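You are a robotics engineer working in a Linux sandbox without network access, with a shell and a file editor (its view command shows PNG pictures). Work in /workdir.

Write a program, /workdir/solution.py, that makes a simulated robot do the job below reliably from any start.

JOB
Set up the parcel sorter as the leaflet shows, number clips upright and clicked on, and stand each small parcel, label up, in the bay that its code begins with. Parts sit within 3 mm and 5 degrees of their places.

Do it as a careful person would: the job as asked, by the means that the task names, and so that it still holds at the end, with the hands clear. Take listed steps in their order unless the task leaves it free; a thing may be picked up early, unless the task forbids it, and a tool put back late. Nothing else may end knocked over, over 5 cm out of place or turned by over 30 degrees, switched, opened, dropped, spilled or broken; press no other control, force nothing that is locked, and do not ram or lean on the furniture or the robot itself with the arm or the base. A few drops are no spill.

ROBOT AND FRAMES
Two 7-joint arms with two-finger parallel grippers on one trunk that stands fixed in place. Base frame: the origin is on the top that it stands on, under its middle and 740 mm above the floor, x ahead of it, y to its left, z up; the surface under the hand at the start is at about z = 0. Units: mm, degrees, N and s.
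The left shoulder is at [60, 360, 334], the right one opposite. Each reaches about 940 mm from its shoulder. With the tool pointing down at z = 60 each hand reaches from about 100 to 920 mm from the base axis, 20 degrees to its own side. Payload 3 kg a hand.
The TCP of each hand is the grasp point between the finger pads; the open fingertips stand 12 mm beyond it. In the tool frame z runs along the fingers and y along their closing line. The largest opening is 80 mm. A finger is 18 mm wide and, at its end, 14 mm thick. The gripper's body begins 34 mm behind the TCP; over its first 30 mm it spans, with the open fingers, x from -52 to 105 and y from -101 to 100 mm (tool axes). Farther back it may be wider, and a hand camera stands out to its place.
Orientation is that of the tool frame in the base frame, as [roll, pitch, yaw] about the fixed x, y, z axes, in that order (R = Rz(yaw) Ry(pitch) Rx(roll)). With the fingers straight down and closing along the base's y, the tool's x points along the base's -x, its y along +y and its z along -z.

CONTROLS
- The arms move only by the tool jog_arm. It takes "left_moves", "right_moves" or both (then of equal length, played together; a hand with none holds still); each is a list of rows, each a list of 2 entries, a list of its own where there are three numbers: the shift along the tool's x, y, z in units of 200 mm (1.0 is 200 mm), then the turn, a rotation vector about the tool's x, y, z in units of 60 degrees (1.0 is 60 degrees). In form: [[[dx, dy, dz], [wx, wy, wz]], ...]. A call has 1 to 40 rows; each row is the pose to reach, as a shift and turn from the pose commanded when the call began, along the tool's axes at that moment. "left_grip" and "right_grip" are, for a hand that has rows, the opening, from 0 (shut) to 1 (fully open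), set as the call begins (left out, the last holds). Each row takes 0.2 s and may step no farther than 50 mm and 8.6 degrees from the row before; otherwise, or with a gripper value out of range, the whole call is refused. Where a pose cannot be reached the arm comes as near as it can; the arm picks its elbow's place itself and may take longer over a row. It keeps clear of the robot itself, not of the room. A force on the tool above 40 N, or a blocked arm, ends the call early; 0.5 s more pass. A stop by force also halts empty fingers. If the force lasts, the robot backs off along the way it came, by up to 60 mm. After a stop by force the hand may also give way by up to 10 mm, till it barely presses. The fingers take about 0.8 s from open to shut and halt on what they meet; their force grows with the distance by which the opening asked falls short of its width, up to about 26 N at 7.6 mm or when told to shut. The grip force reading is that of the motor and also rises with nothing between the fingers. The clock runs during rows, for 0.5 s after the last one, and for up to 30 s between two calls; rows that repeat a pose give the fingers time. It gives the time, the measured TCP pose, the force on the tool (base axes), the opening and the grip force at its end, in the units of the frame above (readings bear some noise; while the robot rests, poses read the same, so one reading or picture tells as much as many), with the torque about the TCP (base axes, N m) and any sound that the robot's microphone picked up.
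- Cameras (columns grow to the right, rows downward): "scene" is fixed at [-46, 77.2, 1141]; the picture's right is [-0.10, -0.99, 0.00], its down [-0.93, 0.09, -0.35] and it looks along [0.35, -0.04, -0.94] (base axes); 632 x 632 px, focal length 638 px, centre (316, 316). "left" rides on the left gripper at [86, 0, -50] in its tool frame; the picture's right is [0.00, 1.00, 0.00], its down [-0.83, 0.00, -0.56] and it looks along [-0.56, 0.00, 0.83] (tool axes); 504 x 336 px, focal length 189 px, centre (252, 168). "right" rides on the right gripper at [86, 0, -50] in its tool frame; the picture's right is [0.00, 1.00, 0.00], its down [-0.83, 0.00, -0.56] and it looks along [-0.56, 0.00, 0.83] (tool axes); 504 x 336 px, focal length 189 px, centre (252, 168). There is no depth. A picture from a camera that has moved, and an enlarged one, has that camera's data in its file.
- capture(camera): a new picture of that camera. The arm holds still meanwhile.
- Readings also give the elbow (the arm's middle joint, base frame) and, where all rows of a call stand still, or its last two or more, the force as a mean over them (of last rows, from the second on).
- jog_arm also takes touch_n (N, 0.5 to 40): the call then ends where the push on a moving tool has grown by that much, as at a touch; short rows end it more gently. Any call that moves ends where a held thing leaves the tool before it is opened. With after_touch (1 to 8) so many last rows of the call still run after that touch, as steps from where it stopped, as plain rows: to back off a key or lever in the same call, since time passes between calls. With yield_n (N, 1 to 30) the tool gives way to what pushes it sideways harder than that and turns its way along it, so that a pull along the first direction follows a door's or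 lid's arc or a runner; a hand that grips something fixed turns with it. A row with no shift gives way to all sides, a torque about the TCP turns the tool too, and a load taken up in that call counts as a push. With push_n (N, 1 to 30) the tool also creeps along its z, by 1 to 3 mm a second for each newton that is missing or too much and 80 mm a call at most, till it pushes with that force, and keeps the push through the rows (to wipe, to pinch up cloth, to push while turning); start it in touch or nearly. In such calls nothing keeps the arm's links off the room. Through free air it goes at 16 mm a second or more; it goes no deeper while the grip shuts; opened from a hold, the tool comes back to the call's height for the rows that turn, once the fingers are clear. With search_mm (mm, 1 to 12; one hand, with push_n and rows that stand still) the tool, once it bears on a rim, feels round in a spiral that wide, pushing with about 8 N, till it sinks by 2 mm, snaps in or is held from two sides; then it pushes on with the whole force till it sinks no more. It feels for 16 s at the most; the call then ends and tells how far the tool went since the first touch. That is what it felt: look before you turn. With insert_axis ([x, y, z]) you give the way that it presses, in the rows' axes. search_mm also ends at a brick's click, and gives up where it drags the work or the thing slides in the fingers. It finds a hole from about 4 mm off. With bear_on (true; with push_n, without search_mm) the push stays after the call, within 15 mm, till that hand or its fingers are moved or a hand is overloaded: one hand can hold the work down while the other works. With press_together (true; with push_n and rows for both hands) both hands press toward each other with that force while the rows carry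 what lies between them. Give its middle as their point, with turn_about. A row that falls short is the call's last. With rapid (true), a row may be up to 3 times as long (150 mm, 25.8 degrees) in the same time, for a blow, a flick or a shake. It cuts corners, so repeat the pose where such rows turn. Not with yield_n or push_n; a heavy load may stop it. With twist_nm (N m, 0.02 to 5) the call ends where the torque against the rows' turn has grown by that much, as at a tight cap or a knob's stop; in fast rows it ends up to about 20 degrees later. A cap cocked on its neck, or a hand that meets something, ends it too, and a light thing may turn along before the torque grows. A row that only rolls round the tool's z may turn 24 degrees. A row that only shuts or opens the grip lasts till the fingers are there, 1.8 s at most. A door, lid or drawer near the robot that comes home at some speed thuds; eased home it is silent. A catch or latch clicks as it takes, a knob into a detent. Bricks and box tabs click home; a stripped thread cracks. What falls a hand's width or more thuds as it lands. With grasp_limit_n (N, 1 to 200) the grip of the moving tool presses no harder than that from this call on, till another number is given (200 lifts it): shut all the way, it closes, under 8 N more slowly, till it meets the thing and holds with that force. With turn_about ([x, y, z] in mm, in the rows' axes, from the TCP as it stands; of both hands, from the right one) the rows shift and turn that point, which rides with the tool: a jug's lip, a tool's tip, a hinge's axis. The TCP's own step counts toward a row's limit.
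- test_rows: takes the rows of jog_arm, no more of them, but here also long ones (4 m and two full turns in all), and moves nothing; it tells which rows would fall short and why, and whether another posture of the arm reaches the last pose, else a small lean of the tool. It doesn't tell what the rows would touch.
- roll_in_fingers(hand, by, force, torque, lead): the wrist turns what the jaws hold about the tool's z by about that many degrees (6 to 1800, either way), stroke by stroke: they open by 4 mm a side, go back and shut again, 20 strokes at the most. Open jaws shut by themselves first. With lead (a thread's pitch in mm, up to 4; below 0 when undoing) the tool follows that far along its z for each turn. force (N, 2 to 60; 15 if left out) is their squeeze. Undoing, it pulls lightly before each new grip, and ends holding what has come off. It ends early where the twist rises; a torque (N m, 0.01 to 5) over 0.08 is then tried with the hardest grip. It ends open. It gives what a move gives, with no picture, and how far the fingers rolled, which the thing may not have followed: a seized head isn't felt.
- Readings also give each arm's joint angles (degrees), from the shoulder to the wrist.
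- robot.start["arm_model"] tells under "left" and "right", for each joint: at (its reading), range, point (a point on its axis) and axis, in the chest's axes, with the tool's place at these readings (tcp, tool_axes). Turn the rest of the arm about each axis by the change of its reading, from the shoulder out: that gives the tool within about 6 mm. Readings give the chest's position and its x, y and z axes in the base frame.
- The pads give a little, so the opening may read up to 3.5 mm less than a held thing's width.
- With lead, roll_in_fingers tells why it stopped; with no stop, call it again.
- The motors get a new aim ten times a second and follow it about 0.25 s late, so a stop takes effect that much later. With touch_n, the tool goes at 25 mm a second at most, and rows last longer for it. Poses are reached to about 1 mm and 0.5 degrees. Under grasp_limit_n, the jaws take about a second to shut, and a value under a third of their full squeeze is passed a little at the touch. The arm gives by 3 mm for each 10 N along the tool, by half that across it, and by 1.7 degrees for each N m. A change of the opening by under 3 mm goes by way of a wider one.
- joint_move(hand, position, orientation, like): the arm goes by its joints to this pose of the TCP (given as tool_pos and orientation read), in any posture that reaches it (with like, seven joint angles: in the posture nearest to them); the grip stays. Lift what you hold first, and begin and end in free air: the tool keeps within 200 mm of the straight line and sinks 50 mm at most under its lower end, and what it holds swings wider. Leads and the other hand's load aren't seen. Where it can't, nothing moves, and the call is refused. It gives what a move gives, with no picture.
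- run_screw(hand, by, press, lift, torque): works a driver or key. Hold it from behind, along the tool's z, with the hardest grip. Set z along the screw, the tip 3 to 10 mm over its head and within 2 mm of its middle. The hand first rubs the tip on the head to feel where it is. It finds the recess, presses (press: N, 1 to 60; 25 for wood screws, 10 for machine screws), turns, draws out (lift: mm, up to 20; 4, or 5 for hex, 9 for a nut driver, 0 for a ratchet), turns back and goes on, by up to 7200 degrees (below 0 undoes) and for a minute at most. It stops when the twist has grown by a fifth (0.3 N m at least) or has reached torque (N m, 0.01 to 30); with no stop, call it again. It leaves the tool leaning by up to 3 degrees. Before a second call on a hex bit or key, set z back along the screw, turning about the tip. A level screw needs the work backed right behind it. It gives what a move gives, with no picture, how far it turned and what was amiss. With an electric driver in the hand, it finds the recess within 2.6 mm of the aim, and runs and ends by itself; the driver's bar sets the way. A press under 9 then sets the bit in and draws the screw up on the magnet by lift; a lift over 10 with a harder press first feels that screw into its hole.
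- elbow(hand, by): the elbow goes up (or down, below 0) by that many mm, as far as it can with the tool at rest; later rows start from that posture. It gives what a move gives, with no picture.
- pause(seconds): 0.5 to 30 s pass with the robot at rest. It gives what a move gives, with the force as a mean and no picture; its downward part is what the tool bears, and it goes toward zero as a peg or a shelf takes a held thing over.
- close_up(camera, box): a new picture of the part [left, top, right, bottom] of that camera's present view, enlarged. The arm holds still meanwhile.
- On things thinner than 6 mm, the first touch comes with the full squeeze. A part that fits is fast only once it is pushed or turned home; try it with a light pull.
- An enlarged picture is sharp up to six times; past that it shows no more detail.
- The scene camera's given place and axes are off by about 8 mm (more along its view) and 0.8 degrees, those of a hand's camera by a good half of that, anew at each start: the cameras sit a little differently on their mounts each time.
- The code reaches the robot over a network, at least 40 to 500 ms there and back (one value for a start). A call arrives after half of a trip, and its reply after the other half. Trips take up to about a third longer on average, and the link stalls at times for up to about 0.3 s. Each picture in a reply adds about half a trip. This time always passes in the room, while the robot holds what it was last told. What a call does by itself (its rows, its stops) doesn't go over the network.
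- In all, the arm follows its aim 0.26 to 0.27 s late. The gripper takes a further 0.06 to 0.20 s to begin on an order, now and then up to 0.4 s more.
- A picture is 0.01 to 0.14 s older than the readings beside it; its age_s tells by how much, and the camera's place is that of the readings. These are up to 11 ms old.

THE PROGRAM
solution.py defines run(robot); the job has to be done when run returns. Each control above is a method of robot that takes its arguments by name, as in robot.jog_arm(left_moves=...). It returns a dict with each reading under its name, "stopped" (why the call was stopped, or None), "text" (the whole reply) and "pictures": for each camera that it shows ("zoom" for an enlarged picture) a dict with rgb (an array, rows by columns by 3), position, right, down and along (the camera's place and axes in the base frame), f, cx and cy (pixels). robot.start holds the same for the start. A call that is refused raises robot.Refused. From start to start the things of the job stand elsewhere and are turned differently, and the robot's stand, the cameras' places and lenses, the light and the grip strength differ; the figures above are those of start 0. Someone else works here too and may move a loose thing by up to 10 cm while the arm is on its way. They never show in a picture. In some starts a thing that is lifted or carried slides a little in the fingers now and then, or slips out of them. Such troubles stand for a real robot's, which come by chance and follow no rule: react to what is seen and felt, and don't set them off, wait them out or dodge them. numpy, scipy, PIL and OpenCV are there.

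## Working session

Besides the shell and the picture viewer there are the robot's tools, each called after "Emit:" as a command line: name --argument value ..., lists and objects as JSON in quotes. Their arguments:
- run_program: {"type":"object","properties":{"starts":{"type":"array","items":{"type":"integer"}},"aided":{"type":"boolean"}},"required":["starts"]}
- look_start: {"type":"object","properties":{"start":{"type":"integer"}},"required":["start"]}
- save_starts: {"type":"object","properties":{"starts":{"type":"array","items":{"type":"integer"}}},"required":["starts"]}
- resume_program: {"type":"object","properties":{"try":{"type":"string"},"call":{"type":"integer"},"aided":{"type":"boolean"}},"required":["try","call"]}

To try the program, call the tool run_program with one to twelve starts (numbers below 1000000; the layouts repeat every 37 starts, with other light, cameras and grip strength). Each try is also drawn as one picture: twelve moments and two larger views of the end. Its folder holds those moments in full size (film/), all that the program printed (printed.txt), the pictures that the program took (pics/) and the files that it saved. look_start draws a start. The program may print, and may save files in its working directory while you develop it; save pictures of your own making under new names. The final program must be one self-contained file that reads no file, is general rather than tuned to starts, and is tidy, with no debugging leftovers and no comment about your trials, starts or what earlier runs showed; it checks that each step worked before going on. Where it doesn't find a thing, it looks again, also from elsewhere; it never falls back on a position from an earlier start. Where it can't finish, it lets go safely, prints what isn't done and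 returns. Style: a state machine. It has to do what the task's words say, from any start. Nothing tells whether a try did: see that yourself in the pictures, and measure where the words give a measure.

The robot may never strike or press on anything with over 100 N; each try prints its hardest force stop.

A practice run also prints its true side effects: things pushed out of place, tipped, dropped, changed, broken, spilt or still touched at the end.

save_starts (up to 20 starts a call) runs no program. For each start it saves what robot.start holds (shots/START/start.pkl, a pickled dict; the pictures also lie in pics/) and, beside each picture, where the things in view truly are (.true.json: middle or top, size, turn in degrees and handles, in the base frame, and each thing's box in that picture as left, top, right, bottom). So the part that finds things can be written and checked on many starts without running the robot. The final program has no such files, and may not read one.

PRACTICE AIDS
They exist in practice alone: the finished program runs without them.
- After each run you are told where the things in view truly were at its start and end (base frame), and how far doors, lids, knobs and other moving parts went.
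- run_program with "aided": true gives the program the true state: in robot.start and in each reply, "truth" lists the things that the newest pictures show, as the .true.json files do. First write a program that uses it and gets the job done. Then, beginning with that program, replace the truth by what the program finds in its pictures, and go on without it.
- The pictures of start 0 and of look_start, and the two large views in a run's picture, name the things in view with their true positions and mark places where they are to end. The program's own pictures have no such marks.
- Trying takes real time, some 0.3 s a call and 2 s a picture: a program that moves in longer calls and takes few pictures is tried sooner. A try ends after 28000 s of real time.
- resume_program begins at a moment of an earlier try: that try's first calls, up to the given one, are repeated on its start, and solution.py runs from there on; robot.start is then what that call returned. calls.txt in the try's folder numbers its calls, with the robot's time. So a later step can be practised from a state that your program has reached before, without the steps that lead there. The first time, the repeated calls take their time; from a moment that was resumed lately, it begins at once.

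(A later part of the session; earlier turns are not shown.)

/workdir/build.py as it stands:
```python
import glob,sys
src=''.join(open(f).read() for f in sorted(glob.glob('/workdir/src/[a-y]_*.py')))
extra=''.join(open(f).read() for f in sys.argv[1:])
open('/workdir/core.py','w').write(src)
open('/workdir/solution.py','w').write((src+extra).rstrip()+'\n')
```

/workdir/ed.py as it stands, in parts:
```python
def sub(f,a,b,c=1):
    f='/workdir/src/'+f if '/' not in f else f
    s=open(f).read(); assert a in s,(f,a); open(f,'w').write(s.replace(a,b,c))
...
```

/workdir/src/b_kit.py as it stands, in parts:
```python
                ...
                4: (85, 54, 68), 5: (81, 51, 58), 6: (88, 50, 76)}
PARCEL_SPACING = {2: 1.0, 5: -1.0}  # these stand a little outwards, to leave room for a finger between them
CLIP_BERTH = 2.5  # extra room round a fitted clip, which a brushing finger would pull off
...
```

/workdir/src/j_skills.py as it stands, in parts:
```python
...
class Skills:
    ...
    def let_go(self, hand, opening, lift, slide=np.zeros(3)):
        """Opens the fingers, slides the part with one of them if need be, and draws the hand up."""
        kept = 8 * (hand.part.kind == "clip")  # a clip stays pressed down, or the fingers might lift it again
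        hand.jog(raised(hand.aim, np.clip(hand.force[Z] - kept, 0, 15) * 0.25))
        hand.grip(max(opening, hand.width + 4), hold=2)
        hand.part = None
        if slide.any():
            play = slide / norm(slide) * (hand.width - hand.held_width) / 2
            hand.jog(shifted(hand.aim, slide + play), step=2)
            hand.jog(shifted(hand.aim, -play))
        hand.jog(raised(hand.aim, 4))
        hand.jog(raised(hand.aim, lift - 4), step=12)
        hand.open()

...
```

```bash
cd /workdir && cat src/c_arm.py src/e_planner.py src/h_mover.py
```

```text
# ---------------------------------------------------------------------------- the arms

DOWN = np.diag([-1.0, 1.0, -1.0])
FULLY_OPEN = 80.0
# Where an idle arm can wait: its heading outwards from straight ahead, and the bend of shoulder, elbow and wrist.
PARKS = ((60, -45, 135, 90), (100, -45, 135, 90), (15, -45, 135, 90), (0, -45, 135, 15))

# The gripper without its fingers, in the tool's frame: as points, and coarsely as spheres.
PALM = np.vstack([box_surface((-23, -102, -52), (23, 102, -34), 8), box_surface((-30, -102, -100), (30, 102, -52), 20),
                  box_surface((-52, -17, -76), (-26, 17, -34), 10), box_surface((72, -15, -76), (105, 15, -40), 8),
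                  box_surface((25, -8, -90), (72, 8, -60), 16)])
HAND_SPHERES = [(0, -53, -105, 55), (10, 0, -135, 53), (-5, 80, -108, 32), (3, -79, -48, 38), (0, -25, -62, 40),
                (0, 25, -62, 40), (0, 92, -43, 30), (95, 0, -66, 30), (-39, 0, -42, 31), (0, -41, -6, 34), (0, 41, -6, 32)]
# Spheres round each link in its own frame, from the foot out. The robot does not let them overlap.
LINK_SPHERES = [np.array(spheres, float) for spheres in (
    [(-70, 0, 50, 85), (0, 0, 34, 79), (13, 0, 108, 79), (-10, 0, 194, 56), (-9, 0, 255, 59)],
    [(-12, -80, 13, 61), (0, 0, 0, 61), (-12, 79, 14, 62)],
    [(14, 0, 106, 81), (-4, 0, 208, 51)],
    [(0, -58, 0, 59), (0, 58, 0, 59), (-75, 0, 85, 64)],
    [(0, 0, -215, 60), (0, -50, -120, 52), (0, 50, -120, 52), (-6, -84, 9, 57), (-3, 86, 11, 55)],
    [(0, 0, 0, 56), (-86, 0, -44, 56), (-92, 0, -7, 55)],
    HAND_SPHERES)]


@lru_cache(200)
def finger_points(opening):
    x, across, z, side = np.meshgrid((-9, -3, 3, 9), (0, 0.5, 1), (12, 7, 2, -2, -6, -10, -14, -18, -26, -34), (-1, 1))
    thickness = np.interp(z, (-18, -2), (25, 14))
    return np.stack([x, side * (opening / 2 + across * thickness), z], -1).reshape(-1, 3)


def sphere_gap(a, b):
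    """The least gap between two sets of spheres (x, y, z, radius)."""
    a, b = a[..., :, None, :], b[..., None, :, :]
    return (norm(a[..., :3] - b[..., :3], axis=-1) - a[..., 3] - b[..., 3]).min((-1, -2))


class Arm:
    """Kinematics and shape of one arm."""
    UPPER, OFFSET, FORE, SIDE, TOOL = 316.0, 82.5, 384.0, 88.0, 207.0
    TRUNK, LINKS, DISTAL = slice(0, 10), slice(10, 24), slice(16, None)  # of its spheres

    def __init__(self, model, chest):
        self.shoulder = np.add(model["point"][0], chest)
        self.signs = np.array([np.sign(model["axis"][0][Z]), 1] * 4)[:7]
        self.limits = np.array(model["range"], float)

    def frames(self, joints):
        q = np.moveaxis(np.asarray(joints, float) * self.signs, -1, 0)
        shoulder = pose(self.shoulder, turn(Z, q[0]))
        upper = shoulder @ pose(rotation=turn(Y, q[1]) @ turn(Z, q[2]))
        elbow = upper @ pose((self.OFFSET, 0, self.UPPER), turn(Y, q[3]))
        fore = elbow @ pose((-self.OFFSET, 0, self.FORE), turn(Z, q[4]))
        wrist = fore @ pose(rotation=turn(Y, q[5]))
        return shoulder, upper, elbow, fore, wrist, wrist @ pose((-self.SIDE, 0, self.TOOL), turn(Z, q[6]))

    def tool(self, joints):
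        return self.frames(joints)[-1]

    def spheres(self, joints):
        frames = self.frames(joints)
        frames = [pose(self.shoulder * (1, 1, 0)) + 0 * frames[0], *frames]
        centres = np.concatenate([apply(frame, spheres[:, :3]) for frame, spheres in zip(frames, LINK_SPHERES)], -2)
        radii = np.vstack(LINK_SPHERES)[:, 3:]
        return np.concatenate([centres, np.broadcast_to(radii, centres.shape[:-1] + (1,))], -1)

    def solutions(self, tool, last):
        """The elbow-up postures for a tool pose at these angles of the last joint."""
        wrist = tool[:3, :3] @ turn(Z, -last * self.signs[6])
        x, y, z = ((tool[:3, 3] - self.shoulder) @ wrist - (-self.SIDE, 0, self.TOOL)).T
        upper, fore = np.hypot(self.UPPER, self.OFFSET), np.hypot(self.FORE, self.OFFSET)
        with np.errstate(invalid="ignore"):
            bend = np.arccos((x * x + y * y + z * z - upper ** 2 - fore ** 2) / (2 * upper * fore))
            bend += np.arctan2(self.OFFSET, self.UPPER) + np.arctan2(self.OFFSET, self.FORE)
            spread = np.arccos((self.OFFSET * np.sin(bend) + self.UPPER * np.cos(bend) + self.FORE) / np.hypot(x, z))
        q6 = np.arctan2(-x, z) + np.array([[-1], [1]]) * spread
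        q5 = np.arctan2(y, -x * np.cos(q6) - z * np.sin(q6))
        side, index = np.nonzero(np.isfinite(q5))
        q4, q5, q6 = np.degrees([bend[index], q5[side, index], q6[side, index]])
        m = wrist[index] @ turn(Y, -q6) @ turn(Z, -q5) @ turn(Y, -q4)
        side = np.where(m[:, 2, 0] < 0, 1, -1)
        q1, q2, q3 = np.degrees([np.arctan2(side * m[:, 1, 2], side * m[:, 0, 2]),
                                 side * np.arccos(np.clip(m[:, 2, 2], -1, 1)),
                                 np.arctan2(side * m[:, 2, 1], -side * m[:, 2, 0])])
        return np.stack([q1, q2, q3, q4, q5, q6, last[index] * self.signs[6]], -1) * self.signs

    def margin(self, joints):
        return np.minimum(joints - self.limits[:, 0], self.limits[:, 1] - joints).min(-1)

    def postures(self, tool):
        """Usable postures for a tool pose, and how strained each of them is."""
        return self.remembered_postures(tool.tobytes())

    @lru_cache(5000)
    def remembered_postures(self, key):
        tool = np.frombuffer(key).reshape(4, 4)
        joints = self.solutions(tool, np.arange(*self.limits[6], 2.0))
        joints = joints[self.margin(joints) > 3]
        q1, q2, q3 = (joints * self.signs)[:, :3].T
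        out = turn(Z, q1) @ turn(Y, q2) @ turn(Z, q3) @ (self.OFFSET, 0, self.UPPER)
        reach = apply(tool, (0, 0, -self.TOOL)) - self.shoulder
        reach = reach - tool[:3, :3] @ turn(Z, -joints[:, 6] * self.signs[6]) @ (-self.SIDE, 0, 0)
        swing = np.abs(out[:, X] * reach[:, Y] - out[:, Y] * reach[:, X]) / norm(reach[:, :2], axis=1)
        roll = np.abs(joints[:, 4])
        flip = np.interp(roll, (0, 100, 160), (0, 1.7, 6))
        # With shoulder and wrist both nearly straight, a rolled forearm leaves the arm close to a singularity.
        singular = np.interp(np.hypot(joints[:, 1], joints[:, 5]), (15, 40), (5, 0)) * np.interp(roll, (20, 60), (0, 1))
        strain = swing / 80 + flip + singular + np.maximum(0, 15 - self.margin(joints)) / 4
        usable = out[:, Z] > 60
        return joints[usable], strain[usable]

    @lru_cache(None)
    def parked_spheres(self, park):
        return self.spheres(self.upright(*park))

    def upright(self, heading, shoulder, elbow, wrist):
        """The posture in which the whole arm lies in one upright plane."""
        return np.array([np.sign(self.shoulder[Y]) * heading, shoulder, 0, elbow, 0, wrist, 0]) * self.signs

    def legs(self, start, end):
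        """Postures along the straight way between two, so close that the tool goes nearly straight too."""
        path = self.tool(np.linspace(start, end, 9))[:, :3, 3]
        chord = np.linspace(path[0], path[-1], 9)
        if norm(path - chord, axis=1).max() < 120 and path[:, Z].min() > chord[:, Z].min() - 25:
            return [end]
        return self.legs(start, (start + end) / 2) + self.legs((start + end) / 2, end)


# ---------------------------------------------------------------------------- postures and routes

LEAST_GAP = 7.0  # between the spheres of links where an arm stands


@dataclass(eq=False)
class Viewpoint:
    hand: object
    heading: float
    slope: float
    joints: np.ndarray
    park: tuple
    strain: float


def link_gap(links, obstacles):
    """The least gap that an arm's spheres keep from the bench and the things on it."""
    return np.minimum(obstacles.clearance(links[..., :3], links[..., 3]), (links[..., Z] - links[..., 3]).min(-1))


def winding_way(start, end, limits, clear):
    """A way found by growing branches at random from both ends until two can be joined, or None."""
    random = np.random.default_rng(0)
    trees = [[start]], [[end]]  # each branch lists the postures from its root on

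    def nearest(tree, joints):
        return tree[norm(np.array([branch[-1] for branch in tree]) - joints, axis=1).argmin()]

    for attempt in range(3000):
        side = attempt % 2
        aim = np.clip(start + (end - start) * random.random() + random.normal(0, 35, len(start)), *limits.T)
        branch = nearest(trees[side], aim)
        tip = branch[-1] + (aim - branch[-1]) * min(1, random.uniform(5, 40) / norm(aim - branch[-1]))
        if clear(branch[-1], tip):
            trees[side].append(branch + [tip])
            other = nearest(trees[1 - side], tip)
            if clear(tip, other[-1]):
                way = (branch + [tip] + other[::-1])[::1 - 2 * side]
                for k, stop in enumerate(way[:-2]):
                    del way[k + 1:next((m for m in range(len(way) - 1, k + 1, -1) if clear(way[k], way[m])), 0)]
                return way
    return None


class Navigator:
    """Finds postures and routes that keep the arms clear of the bench and of the robot itself."""

    def __init__(self, world, hands):
        self.world, self.hands = world, hands
        self.columns = Obstacles().add_columns(hands)
        self.feet = np.vstack([LINK_SPHERES[0] + (*hand.arm.shoulder[:2], 0, 0) for hand in hands])

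    def other(self, hand):
        return next(h for h in self.hands if h is not hand)

    def parking(self, hand, spheres):
        """The park in which the other arm is best out of the way of these spheres, and the gap."""
        idle, options = self.other(hand), []
        for park in sorted(PARKS, key=lambda park: park != idle.parked):
            options.append((park, sphere_gap(idle.arm.parked_spheres(park), spheres).min()))
            if options[-1][1] > 28:
                break
        return max(options, key=lambda option: option[1])

    def posture(self, hand, tools, obstacles, limit=np.inf):
        """Joints for the first tool pose from which the others can be reached, parking, and a strain under the limit."""
        arm, options = hand.arm, []
        balls = LINK_SPHERES[-1]
        gripper = np.c_[apply(np.array(tools), balls[:, :3]).reshape(-1, 3), np.tile(balls[:, 3], len(tools))]
        if sphere_gap(gripper, self.feet) < LEAST_GAP:
            return None
        for tool in reversed(tools):
            options.insert(0, arm.postures(tool))
            if sum(strain.min(initial=np.inf) for _, strain in options) >= limit * len(tools):
                return None
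        chains, strain = [options[0][0][::2]], options[0][1][::2]
        for others, other_strain in options[1:]:
            steps = np.abs(chains[-1][:, None, [4, 6]] - others[:, [4, 6]]).sum(-1)
            effort = other_strain + np.maximum(0, steps - 20) / 25
            chains.append(others[effort.argmin(1)])
            strain = strain + effort.min(1)
        chains, strain, best = np.stack(chains, 1), strain / len(tools), None
        for batch in np.split(np.argsort(strain), (1, 10)):
            batch = batch[strain[batch] < limit]
            if not len(batch):
                break
            spheres = arm.spheres(chains[batch])
            own_gap = sphere_gap(spheres[..., arm.TRUNK, :], spheres[..., arm.DISTAL, :]).min(1)
            room_gap = link_gap(spheres[..., arm.LINKS, :], obstacles).min(1)
            costs = strain[batch] + np.maximum(0, 25 - own_gap) / 8 + np.maximum(0, 18 - room_gap) / 4
            usable = np.flatnonzero((own_gap > LEAST_GAP) & (room_gap > LEAST_GAP))
            for index in usable[np.argsort(costs[usable])][::3]:
                if costs[index] < limit:
                    park, gap = self.parking(hand, spheres[index])
                    cost = costs[index] + max(0, 25 - gap) / 8
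                    if gap > LEAST_GAP and cost < limit:
                        best, limit = (chains[batch[index], 0], park, cost), cost - 0.5
        return best

    def gaps(self, hand, joints, obstacles):
        """The least gap that an arm and its load keep in each of these postures."""
        arm, idle, load = hand.arm, self.other(hand), hand.load
        spheres = arm.spheres(joints)
        points = apply(arm.tool(joints), np.vstack([PALM[::3], finger_points(hand.width)[::2], load]))
        own = np.minimum(sphere_gap(spheres[:, arm.TRUNK], spheres[:, arm.DISTAL]),
                         sphere_gap(spheres, idle.arm.spheres(idle.joints)))
        # In a fast move the gripper strays from its way, so its gaps count for less.
        return np.min([0.55 * obstacles.clearance(points), 0.55 * points[..., Z].min(-1), own + 4,
                       link_gap(spheres[:, arm.LINKS], obstacles) + 4,
                       self.columns.clearance(points[:, -len(load) - 1:])], 0)

    def routes(self, hand, end, obstacles):
        """Clear ways to a posture, each as the postures to pass; the lowest and shortest come first."""
        arm, start = hand.arm, hand.joints
        ends = np.array([start, end])
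        end_gaps = self.gaps(hand, ends, obstacles)

        def lifted(joints, height):
            tool = arm.tool(joints)
            if height <= tool[Z, 3] + 5:
                return joints
            options, strain = arm.postures(raised(tool, height - tool[Z, 3]))
            return options[np.argmin(norm(options - joints, axis=1) / 30 + strain)] if len(options) else joints

        def drawn_in(joints):
            neutral = arm.upright(0, -20, 130, 70)
            neutral[[0, 6]] = joints[0] + joints[2], np.clip(joints[6] + joints[4], *arm.limits[6] + (5, -5))
            return neutral

        def clear(a, b):
            """A way has to keep a good gap, but for the stretches near an end that is itself tighter."""
            count = int(max(np.abs(b - a).max() / 5, norm(arm.tool(b) - arm.tool(a)) / 18)) + 3
            joints = np.linspace(a, b, count)
            slack = np.maximum(0, np.abs(joints[:, None] - ends).max(-1) - 12) / 3
            return (self.gaps(hand, joints, obstacles) > np.minimum(14, (end_gaps - 1.5 + slack).min(1))).all()

        low, high = sorted(arm.tool(ends)[:, Z, 3])
        ways = [[]] + [[lifted(start, z), lifted(end, z)] for z in (high, low + 45, low + 90, low + 150, 330, 420)]
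        ways += [[lifted(start, z), drawn_in(start), drawn_in(end), lifted(end, z)] for z in (0, low + 70, low + 150, 330)]
        for way in dict.fromkeys(tuple(dict.fromkeys(map(tuple, [start, *way, end]))) for way in ways):
            stops = np.array(way)
            if all(map(clear, stops, stops[1:])):
                yield stops[1:]
        way = end_gaps.min() > -10 and winding_way(start, end, arm.limits + (6, -6), clear)
        if way:
            yield way[1:]

    def viewpoints(self, hand, target, distance, headings=range(0, 360, 30), slopes=(85, 70, 55, 40)):
        """Postures from which the hand's camera looks at a point."""
        obstacles = self.world.obstacles()
        for slope, heading in itertools.product(slopes, headings):
            camera = turn(Z, heading) @ DOWN @ turn(Y, slope - 90) @ turn(Z, 90) @ turn(X, -8)
            sight = turn(Z, heading) @ turn(Y, slope) @ (distance, 0, 0)
            tool = pose(target - sight, camera) @ inverse(hand.lens)
            if hand.within_reach(tool) and obstacles.clearance(apply(tool, np.vstack([PALM, finger_points(80)]))) > 20:
                found = self.posture(hand, [tool], obstacles)
                if found:
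                    yield Viewpoint(hand, heading, slope, *found)


# ---------------------------------------------------------------------------- moving about

class Mover:
    """Takes the arms from place to place."""

    def __init__(self, navigator):
        self.navigator, self.world, self.hands = navigator, navigator.world, navigator.hands

    def travel(self, hand, joints):
        """Goes to a posture by the first clear way that the robot agrees to, and tells whether it got there."""
        for _ in range(3):
            start = hand.joints
            for way in self.navigator.routes(hand, joints, self.world.obstacles(without=[hand.part])):
                if all(hand.swing(stop) for stop in way):
                    return True
                if np.abs(hand.joints - start).max() > 2:
                    break
            else:
                break
        return False

    def park(self, hand, park):
        if hand.parked == park:
            return
        if not self.travel(hand, hand.arm.upright(*park)):
            other = self.navigator.other(hand)
            if not (any(self.travel(other, other.arm.upright(*aside)) for aside in PARKS)
                    and self.travel(hand, hand.arm.upright(*park))):
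                raise Setback(f"there is no clear way to park the {hand.name} arm")
        hand.parked = park

    def go(self, stand):
        """Takes up a stance or a viewpoint."""
        hand, idle = stand.hand, self.navigator.other(stand.hand)
        sweep = idle.arm.spheres(np.linspace(idle.joints, idle.arm.upright(*stand.park), 8))
        if idle.parked != stand.park and not hand.part and sphere_gap(sweep, hand.arm.spheres(hand.joints)).min() < 30:
            self.travel(hand, hand.arm.upright(*PARKS[0]))
        self.park(idle, stand.park)
        if not self.travel(hand, stand.joints):
            raise Setback(f"there is no clear way for the {hand.name} arm")

    def visit(self, viewpoints, cost):
        """Goes to the cheapest viewpoint that can be reached, and returns it, or None."""
        for viewpoint in sorted(viewpoints, key=cost)[:3]:
            try:
                self.go(viewpoint)
                return viewpoint
            except Setback:
                continue
        return None

    def overlook(self, target, distance, heading=0, slope=85):
        """Brings either hand's camera to look at a point; returns that hand, or None."""
        headings = heading + np.array([0, 30, -30, 60, -60, 120, -120, 180])
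        viewpoints = [v for hand in self.hands for v in self.navigator.viewpoints(hand, target, distance, headings)]
        viewpoint = self.visit(viewpoints, lambda v: v.strain + abs(v.slope - slope) / 8
                               + angle_between(v.heading, heading) / 60 + 0.5 * (v.hand.parked is not None))
        return viewpoint and viewpoint.hand
```

```bash
cd /workdir && cat src/d_hand.py
```

```text
# ---------------------------------------------------------------------------- hands and cameras

class Picture:
    """A picture with the place of the camera that took it."""

    def __init__(self, data, hand, fingers=()):
        axes = Rotation.from_matrix(np.transpose([data["right"], data["down"], data["along"]])).as_matrix()
        self.rgb = cv2.GaussianBlur(np.asarray(data["rgb"], np.float32), (0, 0), 0.6) * np.float32(hand.balance)
        self.hand, self.stated = hand, pose(data["position"], axes)
        self.camera = self.stated @ hand.mount
        self.focal, self.centre = data["f"], np.array([data["cx"], data["cy"]]) - 0.5
        self.size = np.array(self.rgb.shape[1::-1])
        self.free = np.ones(self.rgb.shape[:2], np.uint8)
        for finger in fingers:
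            cv2.fillConvexPoly(self.free, cv2.convexHull(self.project(finger).astype(np.int32)), 0)
        self.free = cv2.erode(self.free, np.ones((7, 7)), borderValue=0)

    def project(self, points):
        local = (np.asarray(points) - self.camera[:3, 3]) @ self.camera[:3, :3]
        return local[..., :2] / np.maximum(local[..., 2:], 1e-3) * self.focal + self.centre

    def ray(self, pixels):
        plane = (np.asarray(pixels) - self.centre) / self.focal
        return np.concatenate([plane, np.ones_like(plane[..., :1])], -1) @ self.camera[:3, :3].T

    def at_height(self, pixels, height):
        ray = self.ray(pixels)
        return self.camera[:3, 3] + ray * (height - self.camera[Z, 3]) / np.minimum(ray[..., 2:], -1e-3)

    def scale(self, at):
        """Pixels to the mm at a pose."""
        return self.focal / max((at[:3, 3] - self.camera[:3, 3]) @ self.camera[:3, Z], 50)

    def colours(self, pixels):
        if not pixels.size:
            return np.zeros(pixels.shape[:-1] + (3,))
        return cv2.remap(self.rgb, np.float32(pixels), None, cv2.INTER_LINEAR, borderMode=cv2.BORDER_REPLICATE)

    def clear(self, pixels):
        """Whether pixels lie in the picture and beside the hand's own fingers."""
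        columns, rows = np.moveaxis(np.clip(pixels + 0.5, 0, self.size - 1).astype(int), -1, 0)
        return self.free[rows, columns] > 0

    def shows(self, points):
        return self.clear(self.project(points))

    def white_balance(self):
        """Gains that turn the bench, which fills most of a wide picture, grey."""
        colours = self.rgb[self.free > 0] + 1
        colours = colours[(colours.mean(1) > np.median(colours)) & (colours.max(1) < 250)]
        return 1 / np.median(colours / colours.mean(1, keepdims=True), 0)


class Hand:
    """One arm's controls and latest readings."""

    def __init__(self, robot, name, readings):
        self.robot, self.name, self.readings = robot, name, readings
        self.arm = Arm(robot.start["arm_model"][name], robot.start["chest position"])
        self.aim = self.tool  # the commanded pose, from which jog rows count
        self.mount = pose()  # how the camera sits, against its stated place
        self.balance = np.ones(3)  # gains that undo the camera's colour cast
        self.view = self.picture(robot.start["pictures"][name])
        self.stated_lens = inverse(self.tool) @ self.view.stated
        self.parked = None  # its park, while it waits out of the way
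        self.part, self.held = None, None  # what it holds, and that part's pose in the tool's frame
        self.held_width = None
        self.pops = []  # where it was when a clip was heard to come loose

    def tool_in(self, readings):
        rotation = Rotation.from_euler("xyz", readings[f"{self.name}_orientation"], degrees=True)
        return pose(readings[f"{self.name}_tool_pos"], rotation.as_matrix())

    @property
    def tool(self):
        return self.tool_in(self.readings)

    @property
    def joints(self):
        return np.array(self.readings[f"{self.name}_joint angles"], float)

    @property
    def width(self):
        return self.readings[f"{self.name}_width"]

    @property
    def force(self):
        return np.array(self.readings[f"{self.name}_ft_force"], float)

    @property
    def moment(self):
        return 1000 * np.array(self.readings[f"{self.name}_moment"], float)  # N mm

    @property
    def lens(self):
        """The camera's pose in the tool's frame."""
        return self.stated_lens @ self.mount

    @property
    def load(self):
        """Points on the held part, in the tool's frame."""
        if self.part is None:
            return np.zeros((0, 3))
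        return apply(self.held, box_surface(-self.part.size / 2, self.part.size / 2, 22))

    def take_note(self, reply):
        """Keeps a move's readings, and notices a clip coming loose or a part falling out of the fingers."""
        self.readings.update(reply)
        if "pop" in str(reply.get("heard")):
            self.pops.append(self.tool)
        part = self.part
        if part and self.width < min(self.held_width, min(part.size)) - 2.5:
            part.forget(self.tool)
            self.part = None
            raise Slip(f"{part} slipped out of the fingers")

    def arrived(self, goal, tolerance=4):
        return max(difference(self.tool, goal)) < tolerance

    def within_reach(self, tool):
        return norm(apply(tool, (0, 0, -Arm.TOOL)) - self.arm.shoulder) < 805

    def rows(self, goal, step, hold=0):
        six = untwist(inverse(self.aim) @ goal)
        count = int(np.ceil(max(norm(six[:3]) / step, norm(six[3:]) / 8, 1)))
        shares = [k / count for k in range(1, count + 1)] + [1] * hold
        return {f"{self.name}_moves": [[list(six[:3] * s / 200), list(six[3:] * s / 60)] for s in shares]}

    def jog(self, goal, step=30, hold=0, opening=None, **options):
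        """Moves straight to a pose, and returns the reply."""
        if opening is not None:
            options[f"{self.name}_grip"] = float(np.clip(opening / FULLY_OPEN, 0, 1))
        reply = self.robot.jog_arm(**self.rows(goal, step, hold), **options)
        start, self.aim, self.parked = self.aim, goal, None
        if reply["stopped"]:
            way, got = untwist(inverse(start) @ goal), (inverse(start) @ self.tool_in(reply))[:3, 3]
            self.aim = start @ twist(way * np.clip(got @ way[:3] / max(way[:3] @ way[:3], 1e-6), 0, 1))
        self.take_note(reply)
        return reply

    def grip(self, opening, **options):
        return self.jog(self.aim, opening=opening, **options)

    def open(self):
        if self.width < FULLY_OPEN - 2:
            self.grip(FULLY_OPEN)

    def swing(self, joints, halvings=3):
        """Goes by the joints to a posture, in shorter legs if need be, and tells whether the robot agreed to."""
        for leg in self.arm.legs(self.joints, joints):
            goal = self.arm.tool(leg)
            angles = Rotation.from_matrix(goal[:3, :3]).as_euler("xyz", degrees=True)
            try:
                reply = self.robot.joint_move(hand=self.name, position=goal[:3, 3].tolist(),
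                                              orientation=angles.tolist(), like=leg.tolist())
            except self.robot.Refused:
                if halvings and all(self.swing(stop, halvings - 1) for stop in ((self.joints + leg) / 2, leg)):
                    continue
                return False
            self.aim, self.parked = self.tool_in(reply) if reply["stopped"] else goal, None
            self.take_note(reply)
            if not self.arrived(goal, 6):
                raise Setback(f"the {self.name} arm did not get where it was sent")
        return True

    def picture(self, data):
        fingers = apply(self.tool, finger_points(self.width))
        return Picture(data, self, (fingers[::2], fingers[1::2]))

    def view_from(self, tool, error=np.eye(4)):
        """A stand-in for the wide picture that the camera would take with the tool at a pose."""
        self.view.camera = tool @ self.lens @ error
        return self.view

    def photograph(self, points=None):
        """A picture by the hand's camera, enlarged round the points if there are any."""
        if points is None:
            return self.picture(self.robot.capture(camera=self.name)["pictures"][self.name])
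        view = self.view_from(self.tool)
        pixels = np.clip(view.project(points), 0, view.size)
        box = view.size * np.clip((np.ptp(pixels, axis=0) / view.size).max(), 1 / 6, 1)
        low = np.clip((pixels.min(0) + pixels.max(0) - box) / 2, 0, view.size - box)
        box = [int(round(edge)) for edge in (*low, *(low + box))]
        return self.picture(self.robot.close_up(camera=self.name, box=box)["pictures"]["zoom"])
```

```bash
cd /workdir && cat src/i_eyes.py
```

```text
# ---------------------------------------------------------------------------- looking

# Places to look at for loose parts, in the tray's frame; the likeliest come first.
ZONES = [(120, 370), (-30, 100), (0, -430), (-30, -170), (260, -380), (260, 330), (-150, 420), (-100, -680),
         (200, -680), (-220, -200), (-220, 150), (120, 0)]
TRAY_SPREAD, MOUNT_SPREAD = (20, 20, 2), (4, 4, 5, 0.5, 0.5, 0.5)  # how far off they may be before calibration


class Eyes:
    """Finds things with the hands' cameras and notes them in the world."""

    def __init__(self, mover):
        self.mover, self.navigator, self.world, self.hands = mover, mover.navigator, mover.world, mover.hands
        self.tray_pictures = []

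    def wide_picture(self, hand):
        picture = hand.photograph()
        gains = picture.white_balance()
        picture.rgb *= np.float32(gains)
        hand.balance = hand.balance * gains
        return picture

    def find_tray(self):
        edges = tray_edges()
        for y, heading in ((-145, 0), (200, 0), (-450, 0), (-145, 60), (200, -60), (-450, 60)):
            hand = self.mover.overlook(np.array([300, y, 0]), 560, heading)
            if hand is None:
                continue
            picture = self.wide_picture(hand)
            poses = [flat(300, y, 0, yaw) for yaw in ((-4, 0, 4) if heading == 0 else range(-20, 21, 4))]
            for at in edges.only(*edges.groups, every=2).scan([picture], poses, lattice(110, 420, 4), 3.2, keep=1):
                at = edges.settle([picture], at, 8)
                if sum(score > SURE for score in edges.agreement(picture, at).values()) >= 5:
                    self.world.tray = at
                    self.tray_pictures.append(picture)
                    return
        raise Setback("the tray is not to be seen")

    def photograph_tray(self, hand):
        """Takes pictures of the tray's digits from the sides that tell most about camera and tray."""
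        tray = self.world.tray
        digits = np.array([(*xy, FLOOR) for xy in BAYS.values()])

        def information(viewpoint):
            def pixels(numbers):
                view = hand.view_from(hand.arm.tool(viewpoint.joints), twist(numbers[3:]))
                return view.project(apply(tray @ flat(*numbers[:2], 0, numbers[2]), digits))

            seen = pixels(np.zeros(9))
            slopes = np.array([(pixels(step / 100) - seen)[hand.view.clear(seen)].ravel() * 100 for step in np.eye(9)])
            return slopes @ slopes.T / 0.1 ** 2

        gains = {viewpoint: information(viewpoint) for y, distance in itertools.product((-130, 0, 130), (240, 420))
                 for viewpoint in self.navigator.viewpoints(hand, apply(tray, (0, y, 0)), distance, slopes=(85, 60))}
        known = np.diag(np.array(TRAY_SPREAD + MOUNT_SPREAD, float) ** -2)
        for count in range(4):
            viewpoint = self.mover.visit(gains, lambda v: 0.15 * v.strain - np.linalg.slogdet(known + gains[v])[1])
            if viewpoint is None:
                raise Setback(f"the {hand.name} camera cannot be brought over the tray")
            known = known + gains.pop(viewpoint)
            if count == 0:
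                self.wide_picture(hand)
            self.tray_pictures.append(hand.photograph(apply(tray, corners((120, 260, 12)))))

    def calibrate(self):
        """Works out how the cameras sit on their mounts, and where exactly the tray is."""
        edges, start = tray_edges(), self.world.tray

        def unpack(numbers):
            mounts = {hand: twist(numbers[3 + 6 * k:9 + 6 * k]) for k, hand in enumerate(self.hands)}
            return start @ flat(numbers[0], numbers[1], 0, numbers[2]), mounts

        def place(numbers, picture):
            tray, mounts = unpack(numbers)
            return picture.camera @ inverse(picture.stated @ mounts[picture.hand]) @ tray

        numbers = edges.align(self.tray_pictures, place, TRAY_SPREAD + MOUNT_SPREAD * 2, 14)
        scores = [s for p in self.tray_pictures for s in edges.agreement(p, place(numbers, p)).values()]
        if np.median(scores) < 0.85:
            raise Setback("the pictures of the tray do not agree")
        self.world.tray, mounts = unpack(numbers)
        for hand in self.hands:
            hand.mount = mounts[hand]

    def find_leaflet(self):
        edges, expected = leaflet_edges(), self.world.tray @ flat(215, 0, 0)
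        poses = [expected @ flat(0, 0, 0, yaw) for yaw in range(-14, 15, 2)]
        for heading in (0, 50, -50):
            hand = self.mover.overlook(apply(expected, (30, 0, 60)), 480, heading, slope=70)
            if hand is None:
                continue
            picture = self.wide_picture(hand)
            for at in edges.scan([picture], poses, lattice(60, 110, 4), 3.5):
                at = edges.settle([picture], at, 6)
                if sum(score > 0.8 for score in edges.agreement(picture, at).values()) >= 2:
                    self.world.leaflet = at
                    return
        raise Setback("the leaflet is not to be seen")

    def find_stored(self, hand, parts):
        """Looks for dividers in their holders."""
        expected = [self.world.tray @ part.stored for part in parts]
        picture = hand.photograph(np.vstack([apply(at, corners(part.size + 50)) for at, part in zip(expected, parts)]))
        for part, near in zip(parts, expected):
            edges = part_edges(part)
            poses = [near @ flat(0, 0, 0, yaw) for yaw in (-2, 0, 2)]
            for at in edges.scan([picture], poses, lattice(16, 16, 2), 2, keep=1):
                at = edges.settle([picture], at, 3)
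                if belief(part, picture, at) > SURE:
                    along, across, *_, askew = untwist(inverse(near) @ at)
                    in_slot = abs(across) < 6 and abs(askew) < 3
                    part.pose = near @ pose((along * (abs(along) > 1.5), 0, 0)) if in_slot else at

    def explained(self, picture, pixel, fallen=None):
        """Whether a pixel shows a known part, the leaflet, the other kit or a wall. A fallen part may lie on another."""
        world, known = self.world, Obstacles()
        for block in OTHER_KIT_BLOCKS + WALL_BLOCKS:
            known.add(world.tray, *block)
        for part in world.parts:
            if part.pose is not None and not part.is_divider and (fallen is None or part.number == fallen.number):
                known.add_box(part.pose, part.size)
        if world.leaflet is not None:
            depth, width, height = LEAFLET_SIZE
            known.add(world.leaflet, 10, depth, 10 - width / 2, width / 2 - 10, height, LEAFLET_LEAN)
        sight = np.array([picture.at_height(pixel, height) for height in range(12, 280, 6)])
        return known.clearance(sight) < 1

    def patches(self, picture, number, fallen=None):
        """Where, about, a picture shows a number's colour that nothing known accounts for; the largest come first."""
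        for pixel, area in sorted(colour_spots(picture, number), key=lambda spot: -spot[1]):
            middle = picture.at_height(pixel, 35)
            if 130 < area / picture.scale(pose(middle)) ** 2 < 9000 and not self.explained(picture, pixel, fallen):
                yield middle

    def search(self, hand):
        """Looks for all missing clips and parcels, standing upright, from where the hand is."""
        wide = self.wide_picture(hand)
        for number in COLOURS:
            for middle in self.patches(wide, number):
                missing = [p for p in self.world.parts if p.pose is None and p.number == number and not p.is_divider]
                if missing:
                    zoom = hand.photograph(middle + corners((150, 150, 30)))
                    self.identify(zoom, zoom.project(middle), missing)

    def identify(self, zoom, pixel, parts):
        spots = [spot for spot in colour_spots(zoom, parts[0].number) if norm(spot[0] - pixel) < 50]
        if spots:
            pixel = max(spots, key=lambda spot: spot[1])[0]
        for part in parts:
            at, score = recognise(part, zoom, pixel)
            if score > SURE and "digit" in part_edges(part).agreement(zoom, at):
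                part.pose = at
                return

    def examine(self, part, near):
        """Looks from several sides at a part that may have fallen over, and notes its pose if the pictures agree."""
        pictures, spots = [], []
        for heading, slope in ((0, 85), (45, 50), (-45, 50), (135, 50), (-135, 50)):
            hand = self.mover.overlook(near, 280, heading, slope)
            patches = hand and self.patches(hand.photograph(near + corners((170, 170, 60))), part.number, part)
            middle = next((patch for patch in patches or () if norm(patch - near) < 80), None)
            if middle is not None:
                pictures.append(hand.photograph(middle + corners(np.full(3, 1.5 * max(part.size)))))
                spots.append(pictures[-1].project(middle))
        if len(pictures) > 1:
            part.pose = still_upright(part, pictures, spots)
            if part.pose is None:
                part.pose = reconstruct(part, pictures, spots)

    def survey(self):
        """Looks at zones of the bench until all parts are found."""
        world = self.world
        for zone in ZONES:
            if all(part.pose is not None for part in world.parts):
                return
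            hand = self.mover.overlook(apply(world.tray, (*zone, 0)), 520)
            if hand is None:
                continue
            for kind in ("short divider", "long divider"):
                parts = [part for part in world.parts if part.kind == kind and part.pose is None]
                if parts and norm(parts[0].stored[:2, 3] - zone) < 230:
                    self.find_stored(hand, parts)
            self.search(hand)

    def find_again(self, part):
        """Looks for a part round its last place first, then all over the bench from other sides."""
        tray, examined = self.world.tray, []
        looks = [(part.last_place, heading) for heading in (0, 90, -90) if part.last_place is not None]
        looks += [(apply(tray, (*zone, 0)), (70, -70, 0)[part.setbacks % 3]) for zone in ZONES]
        for place, heading in looks:
            hand = part.pose is None and self.mover.overlook(place, 400, heading)
            if hand and part.is_divider:
                self.find_stored(hand, [part])
            elif hand:
                for near in sorted(self.patches(self.wide_picture(hand), part.number, part), key=lambda at: norm(at - place)):
                    if part.pose is None and all(norm(near - other) > 45 for other in examined):
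                        examined.append(near)
                        self.examine(part, near)

    def measure(self, parts):
        """Measures parts anew from above; a part that no view bears out is forgotten."""
        missed = []
        for heading in (0, 90, -90):
            hand = parts and self.mover.overlook(np.mean([part.pose[:3, 3] for part in parts], 0), 400, heading)
            if hand:
                parts = missed = [part for part in parts if not self.confirm(hand, part)]
        for part in missed:
            part.forget(part.pose)

    def recheck(self, place):
        """Measures the loose parts round a place where something went amiss."""
        self.measure([part for part in self.world.parts
                      if not part.done and part.pose is not None and norm(part.pose[:2, 3] - place[:2]) < 190])

    def confirm(self, hand, part):
        """Tells whether the hand's camera shows the part close to its pose, and refines that."""
        picture = hand.photograph(apply(part.pose, corners(part.size + 16)))
        seen = right_way_round(part, picture, marks(part, part.pose).settle([picture], part.pose, 5))
        if part.is_divider:  # its slots hold it more exactly than its rim shows it
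            return (marks(part, seen).agreement(picture, seen).get("rim", 0) > 0.35
                    and np.abs(untwist(inverse(part.pose) @ seen)[[1, 5]]).max() < 5)
        sure = belief(part, picture, seen) > SURE
        part.pose = seen if sure else part.pose
        return sure

    def held_pose(self, hand, expected):
        """Where the picture shows the held part in the tool's frame. A divider is edge-on, and shows nothing."""
        part, tool = hand.part, hand.tool
        if part.is_divider:
            return expected
        picture = hand.photograph(apply(tool @ expected, corners(part.size + 24)))
        level = tool @ pose(rotation=turn(Y, np.degrees(np.arctan2(-tool[Z, X], -tool[Z, Z]))))
        edges = marks(part, tool @ expected)
        free = 1 if "digit" in edges.agreement(picture, tool @ expected) else 0.001  # else it can only sink
        swivel = free * (2 if part.kind == "parcel" else 0.25)

        def place(six, _=None):
            return level @ twist(six) @ inverse(level) @ tool @ expected

        for reach in (4, 10):
            at = place(edges.align([picture], place, (reach * free, 0.7, reach, 1, reach * swivel, 1), reach))
            if belief(part, picture, at) > SURE:
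                return inverse(tool) @ at
        return expected

    @staticmethod
    def print_moved(hand, before, after):
        """Whether the held part's print has moved in the picture; its outline alone changes with the background."""
        points = part_edges(hand.part).only("digit", "label").rows[:, 0]
        sight = apply(before, points) - hand.lens[:3, 3]
        moves = (apply(after, points) - apply(before, points)) * IN_GRIP[:3]
        return np.mean(norm(np.cross(moves, sight), axis=1) / norm(sight, axis=1)) > 1
```

```bash
cd /workdir && cat sim.py why.py dev_log.py ed.py tr.sh
```

```text
import os; os.environ['OMP_NUM_THREADS']=os.environ['OPENBLAS_NUM_THREADS']='1'
from data import *
import sys,time,multiprocessing as mp
L=pickle.load(open('layouts.pkl','rb')); D=load('016_start125'); D=dict(start=D['start'])
def mkjob(k): return jobof(dict(D,worlds=[L[k]]))
def one(k):
    job=mkjob(k); W=job.world; P=job.planner; out=[]; t0=time.time(); n=0
    for p in W.parts: p.done=p.pose is None
    while n<40:
        todo=[p for p in W.parts if not p.done]
        if not todo: break
        todo=[p for p in todo if p.step==todo[0].step]; n+=1
        part=next((p for p in todo if not P.shut_in(p,todo)),None)
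        part=part or todo[0]; shut=P.shut_in(part,[p for p in W.parts if not p.done]); T=shut and P.clear_away(shut[0])
        if T: out.append('shut')
        else: T=P.plan(part)
        nm=lambda p:'%s%d(%d,%d)'%(p.kind[0].upper(),p.number,*p.pose[:2,3])
        if T is None: out.append('FAIL '+nm(part)); part.done=True; part.pose=part.places(W.tray)[0]; continue
        if T.cost>9 or not T.final or T.give: out.append('%s%s %s%.0f+%.0f%s'%(nm(T.part),'' if T.final else ('push' if T.grasp is None else '' if T.grasp.exact else '~')+'>(%d,%d)'%tuple(T.goal[:2,3]),T.pick.hand.name[0],T.pick.cost,T.put.cost,' g%d'%T.give if T.give else ''))
        T.part.pose=T.goal; T.part.done=T.final
        if T.give: W.leaflet=W.leaflet@flat(T.give-8,0,0)
    return '%d [%ds] '%(k,time.time()-t0)+'; '.join(out)
if __name__=='__main__':
    with mp.Pool(2) as pool:
        for r in pool.imap(one,[int(a) for a in sys.argv[1:]] or range(37)): print(r,flush=True)
from sim import *
import collections
def why(k,i):
    job=mkjob(k); W=job.world; P=job.planner; N=P.navigator; part=W.parts[i]
    for p in W.parts:
        if p.step<part.step: p.pose=p.places(W.tray)[0]
    O=W.obstacles([part]); c=collections.Counter(); best={}
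    print(k,part,part.pose[:2,3].round(),'tray',(inverse(W.tray)@part.pose)[:2,3].round(),'leaf',(inverse(W.leaflet)@part.pose)[:2,3].round(),'yaw',round(yaw_of(part.pose)))
    for g in grasps(part,part.pose):
        tool=part.pose@g.tip@g.tool
        if not P.room(part,part.pose,tool,O):
            palm=apply(tool,PALM); w=2*np.abs(apply(inverse(tool)@part.pose,corners(part.size))[:,Y]).max()
            if palm[:,2].min()<5 or apply(tool,finger_points(20))[:,Z].min()<1.4: continue
            a,b=O.clearance(palm)-2.5,O.clearance(apply(tool,finger_points(w+5)))-1.5
            c['palm' if a<b else 'finger']+=1
            if min(a,b)>best.get('room',(-99,))[0]: best['room']=(round(min(a,b),1),round(a,1),round(b,1),round(g.cost,1),g.width)
            continue
        for h in job.hands:
            arm=h.arm; Q,s=arm.postures(tool)
            if not len(Q) or not len(arm.postures(raised(tool,48))[0]): c[h.name,'noik']+=1; continue
            S=arm.spheres(Q); links=S[:,arm.LINKS]; idle=N.other(h)
            a=sphere_gap(S[:,arm.TRUNK],S[:,arm.DISTAL]); b=O.clearance(links[...,:3],links[...,3]); d=np.max([sphere_gap(S,idle.arm.parked_spheres(k)) for k in PARKS],0)
            m=np.minimum(np.minimum(a-12,b-8),d-33); j=m.argmax()
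            c[h.name,'ok' if m[j]>0 else ['self','bench','other'][np.argmin([a[j]-12,b[j]-8,d[j]-33])]]+=1
            if m[j]>best.get(h.name,(-999,))[0]: best[h.name]=(m[j].round(),'self/bench/other',a[j].round(),b[j].round(),d[j].round(),Q[j].round(),tool[:3,2])
    print('  ',dict(c))
    for k in best: print('   ',k,*best[k])
if __name__=='__main__':
    for a in sys.argv[1:]:
        k,n=a.split(':'); why(int(k),{'C':4,'P':10,'S':-1,'L':4}[n[0]]+int(n[1]))


import pickle,time,traceback
_run=run
def run(robot):
    np.set_printoptions(precision=1,suppress=True,linewidth=200)
    out=open('trace.txt','w'); pics=[]; S=dict(n=0,t=0,truth=None); worlds=[]; keys=set()
    def say(*a): print(*a,file=out,flush=True)
    globals()['print']=lambda *a,file=None,flush=False:(__import__('builtins').print(*a,file=file,flush=flush),file or say('PRINT',*a))
    class Spy:
        Refused=robot.Refused; start=robot.start
        def __getattr__(s,n):
            def f(**k):
                S['n']+=1
                try: r=getattr(robot,n)(**k)
                except robot.Refused as e: say('  #%d %s REFUSED %s'%(S['n'],n,str(e)[:90]),k.get('hand'),np.round(k.get('like',0)),[h.joints.round() for h in job.hands]); raise
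                S['t']=r.get('t',S['t'])

                if n in('capture','close_up'):
                    h=[x for x in job.hands if x.name==k['camera']][0]
                    d=dict(list(r['pictures'].values())[0]); d['rgb']=cv2.imencode('.png',d['rgb'])[1]
                    d.update(hand=h.name,tool=h.tool,truth=r.get('truth'),width=h.width,mount=h.mount,balance=h.balance,held=h.held,part=str(h.part),call=S['n']); pics.append(d); S['truth']=r.get('truth')
                    say('  #%d pic%d %s'%(S['n'],len(pics)-1,n))
                elif n!='test_rows':
                    h=k.get('hand') or('left' if 'left_moves' in k else 'right')
                    say('  #%d t%.0f %s %s'%(S['n'],S['t'],n[:5],h[0]),np.array(r[h+'_tool_pos']),'w',r[h+'_width'],'F',np.array(r[h+'_ft_force']),'M',(np.array(r[h+'_moment'])*100).round().astype(int),{a:b for a,b in k.items() if a not in('hand','position','orientation','like') and 'moves' not in a} or '',(r['stopped'] or '')[:110],r.get('heard') or '',np.array(r[h+'_joint angles']).round().astype(int) if n=='joint_move' or r['stopped'] else '',*(('UNLIKE',np.round(k['like'])) if 'like' in k and np.abs(np.subtract(k['like'],r[h+'_joint angles'])).max()>10 else ()))
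                return r
            return f
    job=Job(Spy())
    def show(v):
        if isinstance(v,np.ndarray) and v.shape==(4,4): return 'P%s%s'%(v[:3,3],Rotation.from_matrix(v[:3,:3]).as_euler('xyz',degrees=True))
        if isinstance(v,Transfer): return 'T(%s %s grasp %s cost %.1f pick %.1f open %.0f put %.1f open %.0f goal %s)'%(v.part,v.pick.hand.name,v.grasp and show(v.grasp.tool),v.cost,v.pick.cost,v.pick.opening,v.put.cost,v.put.opening,show(v.goal))
        if isinstance(v,Hand): return v.name
        if isinstance(v,(Part,float,int,str,bool,np.bool_)) or v is None: return str(v)
        return ''
    def wrap(o,n):
        f=getattr(o,n)
        def g(*a,**k):
            t=time.process_time(); n0=S['n']
            try: r=f(*a,**k)
            except Setback as e:
                say(n,'SETBACK',e); raise
            say(n,*[show(x) for x in a],'->',show(r),'cpu%.1f'%(time.process_time()-t))
            if n in('confirm','held_pose') and S['truth'] and S['n']>n0:
                part=a[1] if n=='confirm' else a[0].part
                p=part.pose if n=='confirm' else a[0].tool@r
                t=min(S['truth'],key=lambda t:norm(t['centre']-p[:3,3]) if 'centre' in t else 1e9); say('    truth',t['name'],t['centre'],t.get('yaw'),t.get('tilt'),'err',p[:3,3]-t['centre'],*(('TRUE slide',(inverse(a[0].tool)@np.r_[t['centre'],1])[:3]-a[0].held[:3,3],'seen',untwist(r@inverse(a[1]))) if n=='held_pose' else ('off place',(inverse(part.places(job.world.tray,0)[0])@np.r_[t['centre'],1])[:3])))
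            if n=='calibrate' or n=='survey' and not worlds:
                W=job.world; say('    tray',show(W.tray),'leaflet',show(W.leaflet),*[untwist(h.mount) for h in job.hands])
                if n=='survey': say('    '+'; '.join('%s %s'%(p,'?' if p.pose is None else np.r_[p.pose[:3,3],yaw_of(p.pose)].round()) for p in W.parts)); worlds.append((W.tray,W.leaflet,[p.pose for p in W.parts]))
            return r
        setattr(o,n,g)
    for o,names in((job.eyes,'find_tray calibrate find_leaflet survey confirm held_pose find_again measure examine'),(job.planner,'plan'),(job.skills,'take put push set_down'),(job.planner,'clear_away')):
        for n in names.split():
            if hasattr(o,n): wrap(o,n)
    ww=winding_way
    def logged(*a):
        t=time.process_time(); r=ww(*a); say('WINDING',r and len(r),a[0].round(),a[1].round(),'cpu%.1f'%(time.process_time()-t)); return r
    globals()['winding_way']=logged
    try: job.run()
    except Exception: say(traceback.format_exc()); print(traceback.format_exc())
    print('calls',S['n'],'pics',len(pics),'t',S['t'])
    pickle.dump(dict(pics=pics,worlds=worlds,start={k:v for k,v in robot.start.items() if k!='pictures'}),open('log.pkl','wb'))
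def sub(f,a,b,c=1):
    f='/workdir/src/'+f if '/' not in f else f
    s=open(f).read(); assert a in s,(f,a); open(f,'w').write(s.replace(a,b,c))
def between(f,a,b,new):
    """replace from a (inclusive) to b (exclusive)"""
    f='/workdir/src/'+f if '/' not in f else f
    s=open(f).read(); i=s.index(a); j=s.index(b,i+1) if b else len(s); open(f,'w').write(s[:i]+new+s[j:])
#!/bin/bash
# tr.sh RUN pattern before after [max]
grep -v "NEW KEYS" runs/$1*/trace.txt | grep -n -m${5:-1} -B$3 -A$4 -E "$2" | cut -c1-${W:-190}
```

```bash
cd /workdir && cat > e.py <<'EOF'
from ed import *
sub('j_skills.py','max(opening, hand.width + 4), hold=2','max(opening, hand.width + 3.4), hold=2')
sub('b_kit.py','{2: 1.0, 5: -1.0}','{2: 1.0, 5: -1.2}')
EOF
python e.py; python build.py dev_log.py; ls runs/046_start31/pics; cat data.py; grep -E "^(30|31|24|2|22|26) " sim5.txt | cut -c1-700
```

```text
000_left.json
000_left.png
000_right.json
000_right.png
000_scene.json
000_scene.png
from core import *
import pickle,glob,types
np.set_printoptions(precision=2,suppress=True,linewidth=170)
def runs(pat='runs/012_*'): 
    for d in sorted(glob.glob(pat)): yield d,pickle.load(open(d+'/log.pkl','rb'))
def named(D,n): return [t for t in D['truth'] if t['name']==n]
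def tpose(t): return flat(*t['centre'],t['yaw'])
def rect(pic,T,w,h,k):
    g=np.stack(np.meshgrid(np.arange(-w/2,w/2,k),-np.arange(-h/2,h/2,k),[0]),-1)[:,:,0]
    uv=pic.project(g@T[:3,:3].T+T[:3,3]).astype(np.float32); return cv2.remap(pic.rgb,uv[...,0],uv[...,1],cv2.INTER_CUBIC)
def mk(p,mount=np.eye(4),bal=(1,1,1)):
    f=apply(p['tool'],finger_points(p['width'])); return Picture(p,types.SimpleNamespace(mount=mount,balance=bal),(f[::2],f[1::2]))
def draw(pic,E,at,col=(255,0,255),im=None):
    im=np.clip(pic.rgb*(.6+.4*pic.free[...,None]),0,255).astype(np.uint8).copy() if im is None else im
    for u,v in pic.project(apply(at,E.facing(pic,at)[1])):
        if 0<=u<im.shape[1]-1 and 0<=v<im.shape[0]-1: im[int(v+.5),int(u+.5)]=col
    return im
def load(run):
    d=glob.glob('/workdir/runs/*'+run)[-1] if not run.startswith('runs') else run
    return pickle.load(open(d+'/log.pkl','rb'))
def pic(D,i):
    q=dict(D['pics'][i]); q['rgb']=cv2.imdecode(q['rgb'],1); p=mk(q,q['mount'],q['balance']); p.q=q; return p
class Fake:
    def __init__(s,D):
        s.start=dict(D['start']); s.start['pictures']=pickle.load(open('/workdir/shots/0/start.pkl','rb'))['pictures']
        z=pickle.load(open('/workdir/shots/0/start.pkl','rb'))
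        for k in z:
            if k.startswith(('left_','right_')): s.start[k]=z[k]
def jobof(D,w=0):
    job=Job(Fake(D)); W=job.world; W.tray,W.leaflet,P=D['worlds'][w]; W.surveyed=True
    for p,a in zip(W.parts,P): p.pose=a
    return job
2 [7s] P6(275,-346)>(580,340) l2+0; P4(115,-50)>(440,260) l4+0
22 [27s] C1(455,-90) l6+2; C3(364,-265) l9+0; C5(575,52)~>(440,100) l11+0; P3(271,-579)>(480,160) r3+0; P4(169,-483)>(460,160) r7+1; P5(523,-490)>(460,140) r4+0 g26; P6(33,-547) r9+6
24 [7s] P5(92,-195)push>(137,-142) l12+12; P6(225,-448) r9+1
26 [7s] S4(245,402) l8+1; C3(452,200) r6+2; C4(369,108)>(420,-60) r5+0; P3(101,71) l9+1
30 [28s] S4(245,402) l8+2; C1(622,380)~>(540,380) l5+1; C2(135,170) r11+0; P1(5,-234)push>(39,-232) r9+9; P1(39,-232)push>(74,-230) r15+15; FAIL P1(74,-230); P3(32,-133) l10+0; P6(232,-380)>(500,-300) r9+1
31 [20s] P6(304,-329)>(600,320) l0+0; C1(551,188)~>(460,140) l6+0 g26; C4(172,-92)~>(480,-160) l8+0; FAIL C5(131,262); P5(127,-179) l6+4
```

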